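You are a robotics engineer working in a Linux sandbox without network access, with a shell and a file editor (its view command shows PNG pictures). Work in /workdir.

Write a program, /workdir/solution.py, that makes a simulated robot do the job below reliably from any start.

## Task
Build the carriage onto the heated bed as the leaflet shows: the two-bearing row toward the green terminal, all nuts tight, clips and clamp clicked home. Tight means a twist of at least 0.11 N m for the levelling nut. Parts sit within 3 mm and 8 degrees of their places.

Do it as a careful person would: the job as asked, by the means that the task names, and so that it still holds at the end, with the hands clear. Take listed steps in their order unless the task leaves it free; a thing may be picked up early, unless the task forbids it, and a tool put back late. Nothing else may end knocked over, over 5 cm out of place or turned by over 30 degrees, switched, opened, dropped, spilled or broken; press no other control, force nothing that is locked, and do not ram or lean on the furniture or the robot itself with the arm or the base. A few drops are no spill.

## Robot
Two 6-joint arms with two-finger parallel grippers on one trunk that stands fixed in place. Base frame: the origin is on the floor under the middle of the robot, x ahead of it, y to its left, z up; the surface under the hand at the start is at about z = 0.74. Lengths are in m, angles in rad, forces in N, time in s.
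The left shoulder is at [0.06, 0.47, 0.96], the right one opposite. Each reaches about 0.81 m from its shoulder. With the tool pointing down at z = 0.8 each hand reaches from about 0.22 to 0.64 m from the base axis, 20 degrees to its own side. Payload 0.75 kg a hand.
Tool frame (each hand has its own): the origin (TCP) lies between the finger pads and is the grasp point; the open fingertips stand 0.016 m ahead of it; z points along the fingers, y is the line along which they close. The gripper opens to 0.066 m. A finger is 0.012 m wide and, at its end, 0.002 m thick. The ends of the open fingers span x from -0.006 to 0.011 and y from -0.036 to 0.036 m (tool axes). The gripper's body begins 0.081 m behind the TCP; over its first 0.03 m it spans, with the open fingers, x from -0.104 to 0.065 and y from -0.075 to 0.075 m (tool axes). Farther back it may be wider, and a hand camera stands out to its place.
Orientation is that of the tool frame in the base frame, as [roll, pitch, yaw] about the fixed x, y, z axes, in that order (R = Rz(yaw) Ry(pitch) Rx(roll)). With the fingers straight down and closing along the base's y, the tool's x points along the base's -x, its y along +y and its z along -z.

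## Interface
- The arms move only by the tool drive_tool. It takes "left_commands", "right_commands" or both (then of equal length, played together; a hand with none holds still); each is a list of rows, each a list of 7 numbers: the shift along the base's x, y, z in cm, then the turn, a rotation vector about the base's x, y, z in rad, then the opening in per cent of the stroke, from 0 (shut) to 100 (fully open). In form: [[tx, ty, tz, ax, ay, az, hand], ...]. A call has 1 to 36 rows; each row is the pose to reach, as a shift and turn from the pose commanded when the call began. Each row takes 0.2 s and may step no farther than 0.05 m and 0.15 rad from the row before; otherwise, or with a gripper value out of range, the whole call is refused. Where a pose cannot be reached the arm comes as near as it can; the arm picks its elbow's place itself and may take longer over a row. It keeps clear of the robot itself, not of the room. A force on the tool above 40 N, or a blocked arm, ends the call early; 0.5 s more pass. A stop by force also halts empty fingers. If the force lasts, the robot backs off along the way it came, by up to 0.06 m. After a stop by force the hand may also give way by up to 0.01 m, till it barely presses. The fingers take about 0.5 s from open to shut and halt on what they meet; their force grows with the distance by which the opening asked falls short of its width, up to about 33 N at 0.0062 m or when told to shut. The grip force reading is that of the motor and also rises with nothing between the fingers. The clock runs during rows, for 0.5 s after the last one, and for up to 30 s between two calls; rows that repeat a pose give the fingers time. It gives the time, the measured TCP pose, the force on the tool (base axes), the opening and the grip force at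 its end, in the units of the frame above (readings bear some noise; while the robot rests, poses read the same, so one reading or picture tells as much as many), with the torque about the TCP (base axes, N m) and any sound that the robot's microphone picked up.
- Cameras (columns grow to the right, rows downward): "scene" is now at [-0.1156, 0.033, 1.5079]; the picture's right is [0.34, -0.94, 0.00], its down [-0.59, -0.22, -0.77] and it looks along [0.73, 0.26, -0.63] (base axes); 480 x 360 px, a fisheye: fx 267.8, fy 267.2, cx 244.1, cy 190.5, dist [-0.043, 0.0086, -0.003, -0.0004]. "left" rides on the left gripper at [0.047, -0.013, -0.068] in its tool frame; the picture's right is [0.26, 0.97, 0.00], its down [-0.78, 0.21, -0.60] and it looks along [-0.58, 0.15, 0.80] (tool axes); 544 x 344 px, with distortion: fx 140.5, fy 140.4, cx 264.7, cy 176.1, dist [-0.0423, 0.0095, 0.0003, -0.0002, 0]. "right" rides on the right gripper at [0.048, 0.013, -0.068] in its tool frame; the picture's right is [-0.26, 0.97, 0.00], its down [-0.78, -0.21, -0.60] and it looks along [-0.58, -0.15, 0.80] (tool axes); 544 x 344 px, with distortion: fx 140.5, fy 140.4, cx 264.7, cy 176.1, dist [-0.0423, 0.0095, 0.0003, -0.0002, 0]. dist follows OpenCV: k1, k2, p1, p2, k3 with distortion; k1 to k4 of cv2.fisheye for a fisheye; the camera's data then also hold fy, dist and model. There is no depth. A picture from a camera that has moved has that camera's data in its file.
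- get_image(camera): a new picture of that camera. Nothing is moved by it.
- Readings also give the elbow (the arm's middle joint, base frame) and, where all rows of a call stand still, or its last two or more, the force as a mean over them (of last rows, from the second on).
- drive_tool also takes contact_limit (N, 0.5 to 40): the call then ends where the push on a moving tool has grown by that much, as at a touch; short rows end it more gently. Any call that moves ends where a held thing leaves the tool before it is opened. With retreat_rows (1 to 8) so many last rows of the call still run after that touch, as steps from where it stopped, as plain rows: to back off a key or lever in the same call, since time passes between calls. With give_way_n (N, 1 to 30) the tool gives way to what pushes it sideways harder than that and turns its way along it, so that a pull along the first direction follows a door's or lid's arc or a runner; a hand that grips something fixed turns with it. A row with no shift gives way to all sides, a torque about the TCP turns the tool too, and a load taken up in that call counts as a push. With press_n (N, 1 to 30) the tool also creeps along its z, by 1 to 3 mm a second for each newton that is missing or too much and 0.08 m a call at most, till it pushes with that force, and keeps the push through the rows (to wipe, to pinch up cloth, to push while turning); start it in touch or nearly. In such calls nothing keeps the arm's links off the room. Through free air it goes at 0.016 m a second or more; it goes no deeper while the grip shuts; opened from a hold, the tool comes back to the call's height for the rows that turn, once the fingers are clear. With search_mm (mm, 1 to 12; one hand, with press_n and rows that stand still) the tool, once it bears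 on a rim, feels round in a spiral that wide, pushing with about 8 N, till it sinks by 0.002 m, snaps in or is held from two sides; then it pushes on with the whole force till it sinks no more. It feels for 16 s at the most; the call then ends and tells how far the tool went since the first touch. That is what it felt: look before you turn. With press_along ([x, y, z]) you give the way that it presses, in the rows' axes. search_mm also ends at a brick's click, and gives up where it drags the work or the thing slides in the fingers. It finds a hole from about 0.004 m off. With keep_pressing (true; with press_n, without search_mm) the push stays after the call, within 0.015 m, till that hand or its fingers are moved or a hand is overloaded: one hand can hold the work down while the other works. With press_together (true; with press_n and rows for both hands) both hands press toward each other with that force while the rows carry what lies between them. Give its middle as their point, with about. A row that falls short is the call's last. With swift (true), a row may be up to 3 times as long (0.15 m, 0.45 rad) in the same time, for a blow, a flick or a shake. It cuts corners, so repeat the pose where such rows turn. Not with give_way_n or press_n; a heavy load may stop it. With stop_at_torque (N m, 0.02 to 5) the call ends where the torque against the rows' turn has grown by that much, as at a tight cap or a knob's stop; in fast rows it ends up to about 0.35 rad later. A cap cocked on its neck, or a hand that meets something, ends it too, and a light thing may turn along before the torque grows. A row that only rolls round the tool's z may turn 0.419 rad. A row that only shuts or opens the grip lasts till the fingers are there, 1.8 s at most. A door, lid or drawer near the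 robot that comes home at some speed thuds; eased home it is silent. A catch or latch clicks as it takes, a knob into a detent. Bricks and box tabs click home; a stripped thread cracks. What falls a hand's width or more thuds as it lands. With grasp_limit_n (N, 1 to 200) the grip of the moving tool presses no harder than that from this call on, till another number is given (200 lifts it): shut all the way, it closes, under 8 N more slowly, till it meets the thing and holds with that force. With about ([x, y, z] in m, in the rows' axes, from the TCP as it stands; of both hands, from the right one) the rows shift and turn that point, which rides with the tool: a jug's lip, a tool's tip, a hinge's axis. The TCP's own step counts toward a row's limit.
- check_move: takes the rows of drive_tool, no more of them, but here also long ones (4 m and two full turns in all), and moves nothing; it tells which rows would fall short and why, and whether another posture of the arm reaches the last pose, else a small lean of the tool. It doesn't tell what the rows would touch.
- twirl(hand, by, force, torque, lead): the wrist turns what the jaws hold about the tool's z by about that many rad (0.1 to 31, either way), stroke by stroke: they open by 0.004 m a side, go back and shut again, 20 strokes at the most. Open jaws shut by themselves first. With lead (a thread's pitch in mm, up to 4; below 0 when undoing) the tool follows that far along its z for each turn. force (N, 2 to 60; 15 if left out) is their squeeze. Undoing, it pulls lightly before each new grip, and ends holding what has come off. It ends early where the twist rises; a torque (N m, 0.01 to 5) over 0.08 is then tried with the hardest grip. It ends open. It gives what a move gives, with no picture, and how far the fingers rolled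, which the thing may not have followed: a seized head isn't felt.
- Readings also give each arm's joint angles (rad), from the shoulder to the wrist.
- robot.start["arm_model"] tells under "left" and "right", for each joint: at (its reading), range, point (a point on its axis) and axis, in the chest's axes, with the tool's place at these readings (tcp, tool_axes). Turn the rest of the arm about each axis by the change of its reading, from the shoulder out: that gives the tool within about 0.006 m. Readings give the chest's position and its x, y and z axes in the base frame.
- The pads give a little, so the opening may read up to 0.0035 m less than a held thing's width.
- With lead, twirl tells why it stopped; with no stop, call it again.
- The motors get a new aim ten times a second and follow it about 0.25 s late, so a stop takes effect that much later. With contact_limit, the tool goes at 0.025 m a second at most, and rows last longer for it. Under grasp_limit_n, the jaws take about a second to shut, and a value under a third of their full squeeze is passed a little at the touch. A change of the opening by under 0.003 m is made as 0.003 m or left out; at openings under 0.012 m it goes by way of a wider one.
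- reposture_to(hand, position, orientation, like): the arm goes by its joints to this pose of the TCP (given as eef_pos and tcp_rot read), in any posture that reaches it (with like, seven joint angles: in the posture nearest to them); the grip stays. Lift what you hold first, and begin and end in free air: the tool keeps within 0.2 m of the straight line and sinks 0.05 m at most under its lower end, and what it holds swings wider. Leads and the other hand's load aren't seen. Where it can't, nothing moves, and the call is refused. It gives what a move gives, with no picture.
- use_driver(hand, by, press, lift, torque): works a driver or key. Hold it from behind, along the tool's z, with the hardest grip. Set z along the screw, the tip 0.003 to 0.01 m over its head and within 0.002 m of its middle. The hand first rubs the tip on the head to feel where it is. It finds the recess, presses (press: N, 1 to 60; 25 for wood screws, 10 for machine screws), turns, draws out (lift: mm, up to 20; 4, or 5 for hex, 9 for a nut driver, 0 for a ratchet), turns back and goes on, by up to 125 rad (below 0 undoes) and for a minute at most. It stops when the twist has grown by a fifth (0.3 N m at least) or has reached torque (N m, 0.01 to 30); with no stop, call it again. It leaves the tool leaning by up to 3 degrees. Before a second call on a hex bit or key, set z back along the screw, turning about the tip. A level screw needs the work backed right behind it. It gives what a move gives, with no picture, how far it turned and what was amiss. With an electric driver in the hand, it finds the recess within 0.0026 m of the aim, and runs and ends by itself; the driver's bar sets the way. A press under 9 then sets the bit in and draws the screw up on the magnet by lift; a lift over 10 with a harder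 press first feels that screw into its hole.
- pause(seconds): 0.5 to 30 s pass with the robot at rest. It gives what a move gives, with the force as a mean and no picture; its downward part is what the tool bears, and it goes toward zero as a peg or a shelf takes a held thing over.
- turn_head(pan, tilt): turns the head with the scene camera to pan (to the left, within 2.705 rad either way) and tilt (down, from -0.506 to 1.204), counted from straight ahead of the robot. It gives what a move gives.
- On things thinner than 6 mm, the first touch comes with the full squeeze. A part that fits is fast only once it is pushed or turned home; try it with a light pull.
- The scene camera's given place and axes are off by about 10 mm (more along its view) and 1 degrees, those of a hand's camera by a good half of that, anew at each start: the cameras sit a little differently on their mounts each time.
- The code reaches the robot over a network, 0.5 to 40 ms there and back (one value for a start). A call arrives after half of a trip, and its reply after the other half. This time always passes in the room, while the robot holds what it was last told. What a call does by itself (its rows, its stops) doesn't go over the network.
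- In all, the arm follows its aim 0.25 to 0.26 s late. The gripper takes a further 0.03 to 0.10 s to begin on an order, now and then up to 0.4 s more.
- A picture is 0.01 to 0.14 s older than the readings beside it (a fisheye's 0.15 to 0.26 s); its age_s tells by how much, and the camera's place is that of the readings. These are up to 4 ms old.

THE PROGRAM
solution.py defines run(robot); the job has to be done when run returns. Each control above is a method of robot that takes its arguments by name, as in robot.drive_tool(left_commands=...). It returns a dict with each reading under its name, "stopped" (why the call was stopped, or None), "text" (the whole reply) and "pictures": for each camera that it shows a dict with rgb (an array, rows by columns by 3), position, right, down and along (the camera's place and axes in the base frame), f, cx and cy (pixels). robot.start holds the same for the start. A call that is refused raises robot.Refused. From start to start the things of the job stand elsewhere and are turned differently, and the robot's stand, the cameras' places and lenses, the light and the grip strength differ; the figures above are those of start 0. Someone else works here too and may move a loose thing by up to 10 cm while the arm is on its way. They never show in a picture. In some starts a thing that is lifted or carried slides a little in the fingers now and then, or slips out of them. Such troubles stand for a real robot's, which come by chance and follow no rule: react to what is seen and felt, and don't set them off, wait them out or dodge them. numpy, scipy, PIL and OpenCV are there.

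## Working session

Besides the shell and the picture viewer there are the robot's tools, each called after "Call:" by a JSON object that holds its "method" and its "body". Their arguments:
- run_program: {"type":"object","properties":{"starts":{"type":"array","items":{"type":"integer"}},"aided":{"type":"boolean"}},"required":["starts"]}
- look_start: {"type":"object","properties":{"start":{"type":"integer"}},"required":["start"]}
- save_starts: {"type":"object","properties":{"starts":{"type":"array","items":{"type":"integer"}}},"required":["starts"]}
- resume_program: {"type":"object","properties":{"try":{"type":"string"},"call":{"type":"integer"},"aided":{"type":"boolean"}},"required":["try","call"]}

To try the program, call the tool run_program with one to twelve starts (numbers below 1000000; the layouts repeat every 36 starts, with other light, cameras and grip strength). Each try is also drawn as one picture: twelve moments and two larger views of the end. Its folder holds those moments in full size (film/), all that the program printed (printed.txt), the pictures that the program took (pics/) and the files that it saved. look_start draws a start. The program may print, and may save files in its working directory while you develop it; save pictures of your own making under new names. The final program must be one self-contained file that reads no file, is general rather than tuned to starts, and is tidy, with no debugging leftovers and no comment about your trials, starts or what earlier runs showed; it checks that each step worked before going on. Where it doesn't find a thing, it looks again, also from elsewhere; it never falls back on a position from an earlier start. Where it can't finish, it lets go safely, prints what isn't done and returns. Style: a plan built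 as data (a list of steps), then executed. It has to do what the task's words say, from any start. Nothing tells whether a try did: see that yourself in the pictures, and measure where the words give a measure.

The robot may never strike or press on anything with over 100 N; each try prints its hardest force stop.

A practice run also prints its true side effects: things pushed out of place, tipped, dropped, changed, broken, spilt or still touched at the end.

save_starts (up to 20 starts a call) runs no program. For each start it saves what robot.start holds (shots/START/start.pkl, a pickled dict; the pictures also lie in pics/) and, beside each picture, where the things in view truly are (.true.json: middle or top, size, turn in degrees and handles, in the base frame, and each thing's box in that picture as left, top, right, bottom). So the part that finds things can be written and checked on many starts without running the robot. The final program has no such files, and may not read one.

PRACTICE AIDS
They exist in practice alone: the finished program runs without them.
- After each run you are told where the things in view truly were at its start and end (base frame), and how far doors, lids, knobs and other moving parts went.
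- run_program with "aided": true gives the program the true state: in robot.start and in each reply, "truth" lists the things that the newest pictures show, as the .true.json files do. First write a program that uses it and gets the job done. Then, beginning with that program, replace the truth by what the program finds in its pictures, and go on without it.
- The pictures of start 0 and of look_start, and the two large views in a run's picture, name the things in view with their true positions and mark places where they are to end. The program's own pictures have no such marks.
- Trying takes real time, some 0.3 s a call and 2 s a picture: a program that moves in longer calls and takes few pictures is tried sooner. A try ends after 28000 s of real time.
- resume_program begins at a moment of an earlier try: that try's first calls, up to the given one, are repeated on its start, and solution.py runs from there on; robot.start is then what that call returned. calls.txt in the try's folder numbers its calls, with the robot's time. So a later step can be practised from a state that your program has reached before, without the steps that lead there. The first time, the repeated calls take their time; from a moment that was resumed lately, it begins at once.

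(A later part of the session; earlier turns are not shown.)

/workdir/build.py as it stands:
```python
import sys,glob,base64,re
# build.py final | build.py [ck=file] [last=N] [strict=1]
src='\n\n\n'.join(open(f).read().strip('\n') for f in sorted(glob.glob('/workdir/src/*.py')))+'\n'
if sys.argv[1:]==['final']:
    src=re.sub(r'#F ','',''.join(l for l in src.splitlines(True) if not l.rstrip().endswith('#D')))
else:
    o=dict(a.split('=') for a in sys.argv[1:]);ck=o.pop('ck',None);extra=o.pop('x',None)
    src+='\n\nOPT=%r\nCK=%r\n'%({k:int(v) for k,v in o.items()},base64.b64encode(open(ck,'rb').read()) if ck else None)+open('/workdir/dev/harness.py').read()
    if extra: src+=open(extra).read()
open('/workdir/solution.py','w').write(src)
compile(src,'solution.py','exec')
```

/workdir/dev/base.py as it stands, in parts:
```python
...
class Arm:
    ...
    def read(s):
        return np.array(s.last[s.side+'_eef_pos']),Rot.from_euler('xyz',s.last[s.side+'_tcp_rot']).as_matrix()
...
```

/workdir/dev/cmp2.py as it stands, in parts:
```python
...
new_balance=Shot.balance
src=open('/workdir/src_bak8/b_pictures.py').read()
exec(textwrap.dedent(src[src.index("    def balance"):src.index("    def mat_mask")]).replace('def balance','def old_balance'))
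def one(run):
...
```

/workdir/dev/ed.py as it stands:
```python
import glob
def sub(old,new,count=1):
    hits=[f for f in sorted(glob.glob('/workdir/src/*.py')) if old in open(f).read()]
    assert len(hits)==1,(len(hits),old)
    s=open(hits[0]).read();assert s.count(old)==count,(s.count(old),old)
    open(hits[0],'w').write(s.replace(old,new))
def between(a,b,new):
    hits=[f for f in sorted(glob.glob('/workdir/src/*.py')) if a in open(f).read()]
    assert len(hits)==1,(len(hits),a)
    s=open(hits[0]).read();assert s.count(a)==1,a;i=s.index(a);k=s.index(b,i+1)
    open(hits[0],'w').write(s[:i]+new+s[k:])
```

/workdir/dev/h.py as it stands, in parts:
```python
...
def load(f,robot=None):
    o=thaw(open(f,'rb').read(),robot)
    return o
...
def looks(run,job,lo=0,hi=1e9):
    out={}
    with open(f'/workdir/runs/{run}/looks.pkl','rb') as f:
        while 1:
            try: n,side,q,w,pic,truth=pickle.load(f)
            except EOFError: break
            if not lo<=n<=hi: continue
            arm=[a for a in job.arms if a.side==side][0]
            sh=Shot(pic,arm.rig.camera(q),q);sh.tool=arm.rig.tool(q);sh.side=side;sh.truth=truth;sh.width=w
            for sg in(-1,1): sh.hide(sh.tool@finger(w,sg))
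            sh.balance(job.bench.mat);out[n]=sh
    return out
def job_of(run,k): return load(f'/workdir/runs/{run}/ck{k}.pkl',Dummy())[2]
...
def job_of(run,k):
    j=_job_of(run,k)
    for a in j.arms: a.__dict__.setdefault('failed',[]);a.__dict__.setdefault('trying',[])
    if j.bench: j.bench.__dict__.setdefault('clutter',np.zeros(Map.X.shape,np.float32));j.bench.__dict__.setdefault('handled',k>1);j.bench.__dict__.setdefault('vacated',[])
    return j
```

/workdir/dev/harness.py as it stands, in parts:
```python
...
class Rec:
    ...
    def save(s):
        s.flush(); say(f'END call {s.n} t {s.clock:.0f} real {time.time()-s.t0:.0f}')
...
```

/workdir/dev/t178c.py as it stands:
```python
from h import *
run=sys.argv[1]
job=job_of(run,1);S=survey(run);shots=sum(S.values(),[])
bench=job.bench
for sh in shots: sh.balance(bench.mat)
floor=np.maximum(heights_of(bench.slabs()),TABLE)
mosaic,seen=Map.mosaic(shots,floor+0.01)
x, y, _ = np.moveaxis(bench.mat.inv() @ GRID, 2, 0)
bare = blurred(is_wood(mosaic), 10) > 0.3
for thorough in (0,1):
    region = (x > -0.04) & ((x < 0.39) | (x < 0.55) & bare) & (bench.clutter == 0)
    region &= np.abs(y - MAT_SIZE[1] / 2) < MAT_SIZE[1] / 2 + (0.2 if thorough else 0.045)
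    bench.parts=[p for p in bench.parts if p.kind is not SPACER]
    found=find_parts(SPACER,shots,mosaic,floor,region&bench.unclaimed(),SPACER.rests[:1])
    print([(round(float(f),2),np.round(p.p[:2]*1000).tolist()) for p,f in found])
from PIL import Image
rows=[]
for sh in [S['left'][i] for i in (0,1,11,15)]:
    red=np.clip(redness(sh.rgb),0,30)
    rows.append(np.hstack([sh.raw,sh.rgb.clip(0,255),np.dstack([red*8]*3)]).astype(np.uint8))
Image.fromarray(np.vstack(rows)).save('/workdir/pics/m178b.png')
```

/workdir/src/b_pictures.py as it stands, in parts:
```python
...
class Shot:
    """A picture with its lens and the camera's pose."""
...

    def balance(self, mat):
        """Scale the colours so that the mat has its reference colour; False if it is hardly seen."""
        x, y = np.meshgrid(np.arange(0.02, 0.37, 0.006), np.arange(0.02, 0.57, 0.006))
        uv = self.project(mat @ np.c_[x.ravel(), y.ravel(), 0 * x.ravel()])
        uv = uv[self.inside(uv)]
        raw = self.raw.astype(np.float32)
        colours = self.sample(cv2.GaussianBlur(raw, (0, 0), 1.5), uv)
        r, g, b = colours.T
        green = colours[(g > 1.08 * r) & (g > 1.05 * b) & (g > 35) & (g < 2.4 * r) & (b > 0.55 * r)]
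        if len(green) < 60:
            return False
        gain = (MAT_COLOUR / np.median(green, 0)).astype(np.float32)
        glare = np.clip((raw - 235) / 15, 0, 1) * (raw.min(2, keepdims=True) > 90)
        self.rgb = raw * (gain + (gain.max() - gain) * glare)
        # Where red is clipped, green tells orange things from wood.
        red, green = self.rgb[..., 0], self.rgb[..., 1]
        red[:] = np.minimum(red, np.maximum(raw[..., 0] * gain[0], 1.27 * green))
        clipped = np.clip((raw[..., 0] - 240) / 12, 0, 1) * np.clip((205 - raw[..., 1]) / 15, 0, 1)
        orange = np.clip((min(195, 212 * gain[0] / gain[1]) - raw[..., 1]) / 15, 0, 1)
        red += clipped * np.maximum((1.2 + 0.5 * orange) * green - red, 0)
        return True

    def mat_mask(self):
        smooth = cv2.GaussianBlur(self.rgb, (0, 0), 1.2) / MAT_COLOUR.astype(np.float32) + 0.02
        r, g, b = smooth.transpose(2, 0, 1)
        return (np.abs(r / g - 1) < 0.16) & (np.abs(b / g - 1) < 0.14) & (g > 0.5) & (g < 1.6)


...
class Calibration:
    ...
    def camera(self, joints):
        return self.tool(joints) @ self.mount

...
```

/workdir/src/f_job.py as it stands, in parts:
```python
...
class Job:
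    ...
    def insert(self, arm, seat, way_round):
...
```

```bash
cd /workdir; sed -n 262,480p src/f_job.py | grep -v '#D$'
```

```text
    def check_base(self, arm):
        """See where the mounted plate or else the bed is, rolling the hand round until enough of its edges show."""
        bench, shots, start = self.bench, [], arm.joints
        board, last = bench.top_board()
        for roll in (0, 1.2, 2.4):
            if roll:
                arm.follow([start - np.sign(start[5]) * roll * ROLL], rest=1)
            load = [arm.pose @ arm.hold @ arm.load.kind.points] if arm.load else []
            shots.append(self.look(arm).covered(bench.covers() + load))
            pose, share = board.fit(shots, last, leeway(0.004, 0, 0, 0.03), fewest=6)
            shown = board.shown(shots, last)
            if share > 0.45 and shown.min() >= 8 and shown.sum() >= 22:
                break
        if roll:
            arm.follow([start])
        if share < 0.3:
            raise Trouble(f"the {board.name} is no longer where it was")
        bench.shift_base(board, pose)

    # ------------------------------------------------------------ taking and setting down

    def take(self, part, move):
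        self.grasp(part, move)
        move.arm.move(move.arm.pose.raised(0.02), above(move.arm.pose), step=0.015)

    def grasp(self, part, move):
        if move.arm is None:
            raise Trouble(f"no way was found to take a {part.kind.name}")
        arm, kind, hold = self.use(move.arm), part.kind, move.pick.inv() @ part.pose
        arm.opening, arm.trying = move.grasp.opening, [move.pick]
        arm.travel(move.pick.raised(0.06))
        arm.rehearse(move.pick.raised(0.045))
        shot, in_rack = self.look(arm), kind is BEARING and norm(self.bench.rack.p - part.pose.p) < 0.05
        if kind is PLATE:
            pose, fit = PLATE.fit([shot], part.pose, leeway(0.004, 0, 0, 0.03))
        else:
            alike = [other.body for other in self.bench.loose()
                     if other is not part and other.kind in (NUT, SPACER, CLIP)]
            rolls = (0, -0.003, 0.003) if kind is BEARING and not in_rack else [0]
            guesses = [part.pose.shifted(roll * np.cross(UP, part.pose.R[:, 0])) for roll in rolls]
            pose, fit = best_first(kind.fit([shot.without(alike)], guess, sliding(kind, guess)) for guess in guesses)[0]
        if fit < (0.3 if kind is PLATE else 0.5 if kind is BEARING else 0.8):
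            self.bench.vacated.append(part.pose.p)
            raise Trouble(f"a {kind.name} is no longer where it was")
        if in_rack:
            rack, fit = RACK.fit([shot], self.bench.rack, leeway(0.003, 0, 0, 0.03))
            racked = rack @ self.bench.rack.inv() @ part.pose
            pose = racked if fit > 0.4 and norm(racked.p - part.pose.p) < norm(pose.p - part.pose.p) + 0.003 else pose
        part.pose, goal, self.bench.handled = pose, pose @ hold.inv(), True
        if not arm.come_down(goal, 0.024, 0.002):
            raise Trouble(f"the fingers did not get down beside a {kind.name}")
        if kind is PLATE:
            arm.lower(goal.raised(-0.005))
        if abs(arm.grip(0, FITTINGS[kind].force) - move.grasp.width) > 0.004:
            self.bench.vacated.append(part.pose.p)
            raise Trouble(f"the grip on a {kind.name} failed")
        x, _, z = arm.pose.inv() @ pose.p
        arm.load, arm.hold, arm.trying = part, Pose((x, hold.p[1], z), hold.R), []

    def let_go(self, arm):
        """Open the fingers and, in the same call, rise from the part."""
        here, opening = arm.pose, [arm.aim] * 3
        aims = arm.aims(arm.route(here, here.raised(0.012), 0.006)
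                        + arm.route(here.raised(0.012), here.raised(0.045), 0.02))
        arm.opening, arm.load, arm.trying = min(STROKE, arm.width + NARROW), None, []
        arm.drive(opening + aims + aims[-1:], grasp_limit_n=200)

    def set_down(self, arm, pose):
        part, goal = arm.load, pose @ arm.hold.inv()
        arm.trying = [goal]
        arm.travel(goal.raised(0.03))
        arm.rehearse(goal.raised(0.012))
        arm.dip(goal, 0.008)
        part.pose, part.moves = pose.shifted((arm.pose.p - goal.p) * [1, 1, 0]), part.moves + 1
        self.let_go(arm)

    def shift(self, part, move):
        """Take a part and set it down elsewhere."""
        before = part.pose
        self.take(part, move)
        self.set_down(move.arm, move.place @ move.pick.inv() @ before)

    def put_aside(self, part, keep_free=()):
        picks = ways_to_take(self.arms, self.bench, part)
        self.shift(part, plan_set_down(self.arms, self.bench, part, picks, keep_free=keep_free))

    # ------------------------------------------------------------ the bed

    def draw_bed(self):
        """Clear a way and draw the bed to where its nuts can be turned from above."""
        bench = self.bench
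        for _ in range(3):
            if screw_reach(bench.bed).max() < UPRIGHT_REACH + (0.012 if bench.mounted() else 0.003):
                return
            haul, planned = plan_haul(self.arms, bench), bench.bed
            for part in in_the_way(bench, haul.path):
                self.put_aside(part, reserved(haul.path))
            self.lead_bed(haul, planned)
        raise Trouble("the bed did not come within reach")

    def clear_bed(self):
        """Take off what has fallen onto the bed or the plate."""
        bench = self.bench
        if bench.plate_astray():
            self.put_aside(bench.plate)
            self.survey()
        for part in bench.loose():
            if part.kind is not PLATE and np.abs(bench.bed.inv() @ part.pose.p)[:2].max() < 0.09:
                self.put_aside(part)

    def lead_bed(self, haul, planned):
        starts = []
        for arm, grasp, tools in zip(self.arms, haul.grasps, haul.tools):
            arm.opening = grasp.width + 0.016
            arm.travel(above(tools[0]).shifted([0, 0.09 * arm.sign, 0.02]))
        for arm, tools in zip(self.arms, haul.tools):
            arm.move(above(tools[0]), rest=1)
            self.check_base(arm)
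            starts.append(self.bench.bed @ planned.inv() @ tools[0])
            arm.rehearse(starts[-1].raised(0.03))
            if not arm.come_down(starts[-1], 0.018, 0.003):
                raise Trouble("the fingers did not get down beside a screw of the bed")
        for arm, grasp in zip(self.arms, haul.grasps):
            if not -0.0028 < arm.grip(0, 15) - grasp.width < 0.004:
                raise Trouble("the grip on a screw of the bed failed")
        paths = {arm: [arm.joints_for(a.toward(b, share)) + arm.bias
                       for a, b in zip([start] + tools[1:], tools[1:]) for share in (0.5, 1)]
                 for arm, start, tools in zip(self.arms, starts, haul.tools)}
        for _ in range(2):
            aims = {arm: arm.aims(paths[arm]) for arm in self.arms}
            count = max(map(len, aims.values()))
            drive(self.robot, {arm: rows + rows[-1:] * (count - len(rows)) for arm, rows in aims.items()})
            paths = {arm: [paths[arm][-1] + arm.joints_for(tools[-1]) - arm.joints]
                     for arm, tools in zip(self.arms, haul.tools)}
        for arm in self.arms:
            arm.relax()
            arm.grip(arm.width + 0.012)
        self.bench.shift_base(BED, haul.path[-1])
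        shots = []
        for arm in self.arms:
            arm.move(above(arm.pose), rest=1)
            shots.append(self.look(arm))
        board, pose = self.bench.top_board()
        self.bench.shift_base(board, self.find_board(board, shots, pose, [pose.p[2] - board.top]))
        for arm in self.arms:
            arm.move(arm.pose.shifted([0, 0.09 * arm.sign, 0.02]))

    # ------------------------------------------------------------ mounting

    def mount(self, kind, count):
        """Go on until that many parts of a kind are mounted."""
        bench = self.bench
        for _ in range(8):
            for part in bench.mounted(kind):
                if FITTINGS[kind].clicks and not part.tight:
                    self.press_again(part)
            if len(bench.mounted(kind)) >= count:
                return
            for part in bench.loose(kind) if kind is CLAMP else []:
                if not part.inspected:
                    self.inspect(part)
            part, move, seat = plan_mounting(self.arms, bench, kind)
            if seat is None:
                self.shift(part, move)
                continue
            way_round = bench.seat(kind, seat).inv() @ move.place @ move.pick.inv() @ part.pose
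            if kind is PLATE:
                self.use(move.arm).travel(above(move.place), rest=1)
                self.check_base(move.arm)
            self.take(part, move)
            self.insert(move.arm, seat, way_round)
        raise Trouble(f"no {kind.name} came to lie so that it could be mounted")

    def insert(self, arm, seat, way_round):
        bench, part = self.bench, arm.load
        kind, fitting = part.kind, FITTINGS[part.kind]

        def tool(height):
            return (bench.seat(kind, seat) @ way_round).raised(height) @ arm.hold.inv()

        def height():
            return (arm.pose @ arm.hold).p[2] - bench.seat(kind, seat).p[2]

        def sinks(offset):
            """Go down step by step for as long as the part follows."""
            arm.dip(tool(fitting.rim - 0.006).shifted(offset), 0.010)
            reached = arm.pose.p - tool(0).p
            if norm((reached - offset)[:2]) > 0.008:
                raise Trouble(f"the hand is held off the seat of a {kind.name}")
            search.missed(offset, reached, height() - fitting.rim)
            slip = np.clip(np.median(perches or [0]) - fitting.rim, 0, 0.003)
            beside = kind is BEARING and norm(reached[:2]) > 0.004
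            if beside or height() > fitting.rim - 0.003 + fitting.clicks * min(0.0015, 0.0002 * tap):
                perches.append(height())
                return False
            for level in fitting.levels:
                arm.lower(tool(level).shifted(offset))
                if height() > level + 0.0045 + slip:
                    return False
            return not fitting.clicks or self.press_home(arm, unloaded)

        arm.trying = [tool(0)]
        for tap in range(8 if kind is BEARING else 24):
            if tap % 8 == 0:
                arm.travel(above(tool(fitting.rim + 0.03)), rest=1, step=0.02 if kind is PLATE else 0.03)
                if kind is not PLATE:
                    self.check_base(arm)
```

```bash
cd /workdir; cat > dev/cmp3.py <<'EOF'
from h import *
import glob,textwrap
from multiprocessing import Pool
from PIL import Image
new_balance=Shot.balance
src=open('/workdir/src_bak8/b_pictures.py').read()
exec(textwrap.dedent(src[src.index("    def balance"):src.index("    def mat_mask")]).replace('def balance','def old_balance'))
def one(run):
    job=job_of(run,1);res=[]
    with open(f'/workdir/runs/{run}/looks.pkl','rb') as f:
        k=0
        while 1:
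            try: n,side,q,w,pic,truth=pickle.load(f)
            except Exception: break
            k+=1
            if k%2 or k<34: continue
            arm=[a for a in job.arms if a.side==side][0]
            sh=Shot(pic,arm.rig.camera(q),q)
            if not old_balance(sh,job.bench.mat): continue
            a=sh.rgb.copy();new_balance(sh,job.bench.mat);b=sh.rgb
            for name,test in (('red',redness),('yellow',yellowness)):
                A=test(a)>12;B=test(b)>12
                cnt,lab,st,_=cv2.connectedComponentsWithStats(A.astype(np.uint8))
                for i in range(1,cnt):
                    if st[i,4]<120: continue
                    m=lab==i;raw=sh.raw[m].astype(float)
                    if name=='red' and np.percentile(raw[:,0]/(raw[:,1]+1),75)<1.9: continue
                    if name=='yellow' and np.percentile(test(a)[m],75)<45: continue
                    lost=1-B[m].mean()
                    x,y,w_,h_,_=st[i];cx,cy=int(np.clip(x+w_//2,40,504)),int(np.clip(y+h_//2,40,304));cut=np.s_[cy-40:cy+40,cx-40:cx+40]
                    res.append((lost,run,n,name,np.vstack([sh.raw[cut],np.dstack([A[cut]*255]*3),np.dstack([B[cut]*255]*3)]).astype(np.uint8) if lost>0.1 else None))
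    return res
runs=[f.split('/')[-2] for f in sorted(glob.glob('/workdir/runs/05[0348]_*/looks.pkl'))]
cv2.setNumThreads(1)
with Pool(2) as p: res=sum(p.map(one,runs,1),[])
for name in('red','yellow'):
    L=np.array([r[0] for r in res if r[3]==name]);print(name,len(L),(L>0.05).sum(),(L>0.1).sum(),(L>0.3).sum())
top=[]
for name in('red','yellow'):
    t=sorted([r for r in res if r[0]>0.1 and r[3]==name],key=lambda r:-r[0]); t=t[::max(1,len(t)//10)][:10];top+=t
print([(round(r[0],2),r[1],r[2],r[3]) for r in top])
Image.fromarray(np.hstack([r[4] for r in top])).save('/workdir/pics/lost.png')
EOF
cd dev; time OMP_NUM_THREADS=1 OPENBLAS_NUM_THREADS=1 timeout 400 python3 cmp3.py
```

```text
red 12543 131 76 33
yellow 2073 0 0 0
[(0.61, '053_start125', 309, 'red'), (0.45, '054_start151', 475, 'red'), (0.41, '053_start133', 544, 'red'), (0.37, '054_start151', 318, 'red'), (0.32, '054_start151', 273, 'red'), (0.26, '053_start125', 421, 'red'), (0.22, '054_start151', 810, 'red'), (0.17, '053_start125', 378, 'red'), (0.15, '053_start133', 377, 'red'), (0.12, '050_start85', 706, 'red')]
real	0m45.929s
user	1m23.107s
sys	0m2.951s
```

View /workdir/pics/lost.png

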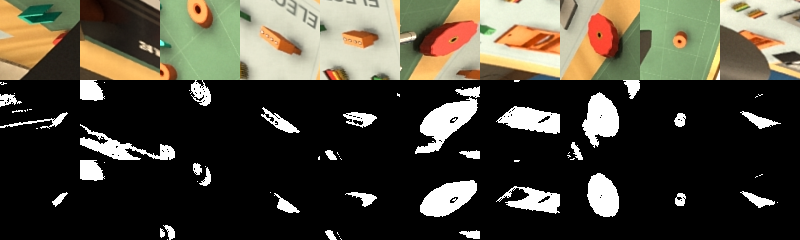

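```bash
cd /workdir; python3 - <<'EOF'
import sys;sys.path.insert(0,'dev')
from ed import *
sub("212 * gain[0]","222 * gain[0]")
EOF
cd dev; OMP_NUM_THREADS=1 OPENBLAS_NUM_THREADS=1 timeout 400 python3 cmp3.py; python3 t178c.py 070_start178; python3 - <<'EOF'
from PIL import Image
a=Image.open('/workdir/pics/m178b.png').resize((816,688));b=Image.open('/workdir/pics/lost.png')
c=Image.new('RGB',(max(a.width,b.width),a.height+b.height));c.paste(a,(0,0));c.paste(b,(0,a.height));c.save('/workdir/pics/both.png')
EOF
```

```text
red 12543 83 52 14
yellow 2073 0 0 0
[(0.59, '053_start125', 309, 'red'), (0.43, '053_start125', 1016, 'red'), (0.37, '053_start133', 544, 'red'), (0.28, '053_start133', 738, 'red'), (0.25, '053_start133', 421, 'red'), (0.23, '054_start151', 322, 'red'), (0.2, '053_start133', 263, 'red'), (0.16, '053_start125', 378, 'red'), (0.15, '054_start144', 610, 'red'), (0.11, '050_start85', 821, 'red')]
[(0.95, [343.0, -48.0]), (0.93, [304.0, 204.0]), (0.91, [289.0, 261.0]), (0.89, [621.0, 305.0]), (0.62, [596.0, -197.0]), (0.58, [588.0, -212.0]), (0.53, [514.0, -111.0]), (0.5, [576.0, -202.0]), (0.49, [511.0, -185.0]), (0.47, [518.0, -104.0]), (0.47, [514.0, -174.0]), (0.4, [599.0, -208.0])]
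[(0.95, [343.0, -48.0]), (0.93, [304.0, 204.0]), (0.91, [289.0, 261.0]), (0.89, [621.0, 305.0]), (0.72, [560.0, -333.0]), (0.62, [596.0, -197.0]), (0.5, [609.0, 526.0]), (0.49, [511.0, -185.0]), (0.47, [605.0, 514.0]), (0.46, [608.0, 519.0]), (0.4, [599.0, -208.0]), (0.0, [616.0, 498.0])]
```

View /workdir/pics/both.png

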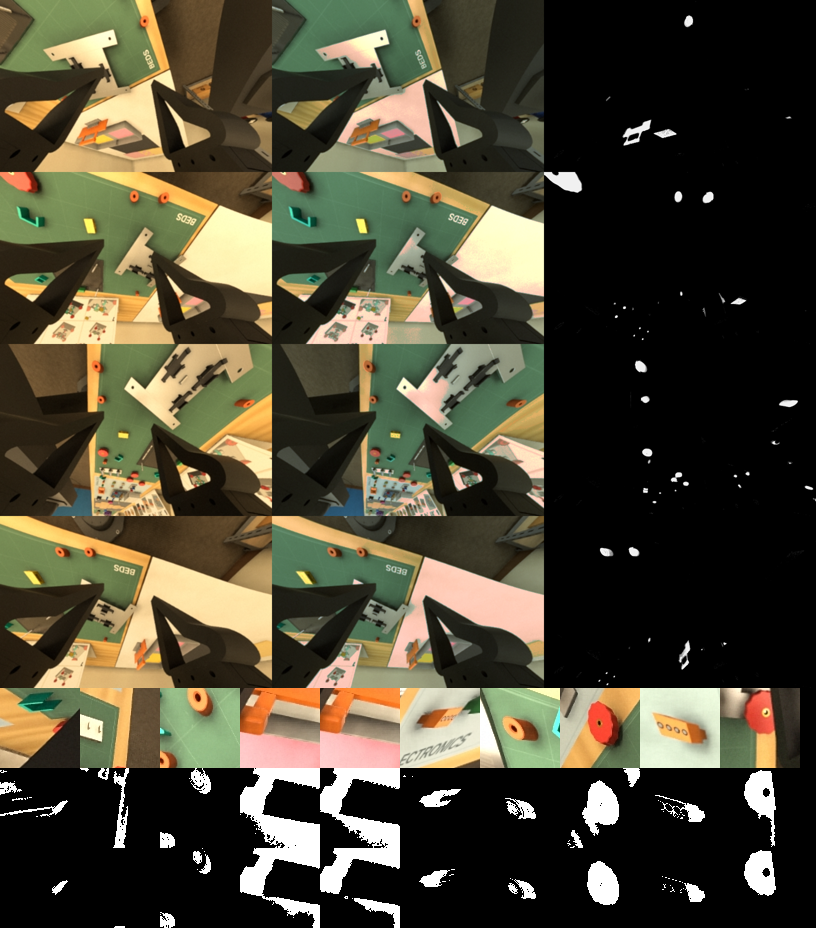

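```bash
cd /workdir; cp -r src src_bak9; python3 build.py final; diff old/solution_069.py solution.py; awk 'length>120' solution.py | wc -l; grep -c '#D\|#F\|say(' solution.py; python3 -c "import solution; print('ok')"; cp solution.py old/solution_071.py
```

```text
260,261c260,265
<         clipped_orange = np.clip((raw[..., 0] - 240) / 12, 0, 1) * np.clip((195 - raw[..., 1]) / 15, 0, 1)
<         self.rgb[..., 0] += clipped_orange * np.maximum(1.7 * self.rgb[..., 1] - self.rgb[..., 0], 0)
---
>         # Where red is clipped, green tells orange things from wood.
>         red, green = self.rgb[..., 0], self.rgb[..., 1]
>         red[:] = np.minimum(red, np.maximum(raw[..., 0] * gain[0], 1.27 * green))
>         clipped = np.clip((raw[..., 0] - 240) / 12, 0, 1) * np.clip((205 - raw[..., 1]) / 15, 0, 1)
>         orange = np.clip((min(195, 222 * gain[0] / gain[1]) - raw[..., 1]) / 15, 0, 1)
>         red += clipped * np.maximum((1.2 + 0.5 * orange) * green - red, 0)
1653c1657
<                 found = find_parts(kind, shots, mosaic, floor, where, rests)
---
>                 found = find_parts(kind, shots, mosaic * bench.unclaimed(0.001)[..., None], floor, where, rests)
0
0
ok
```

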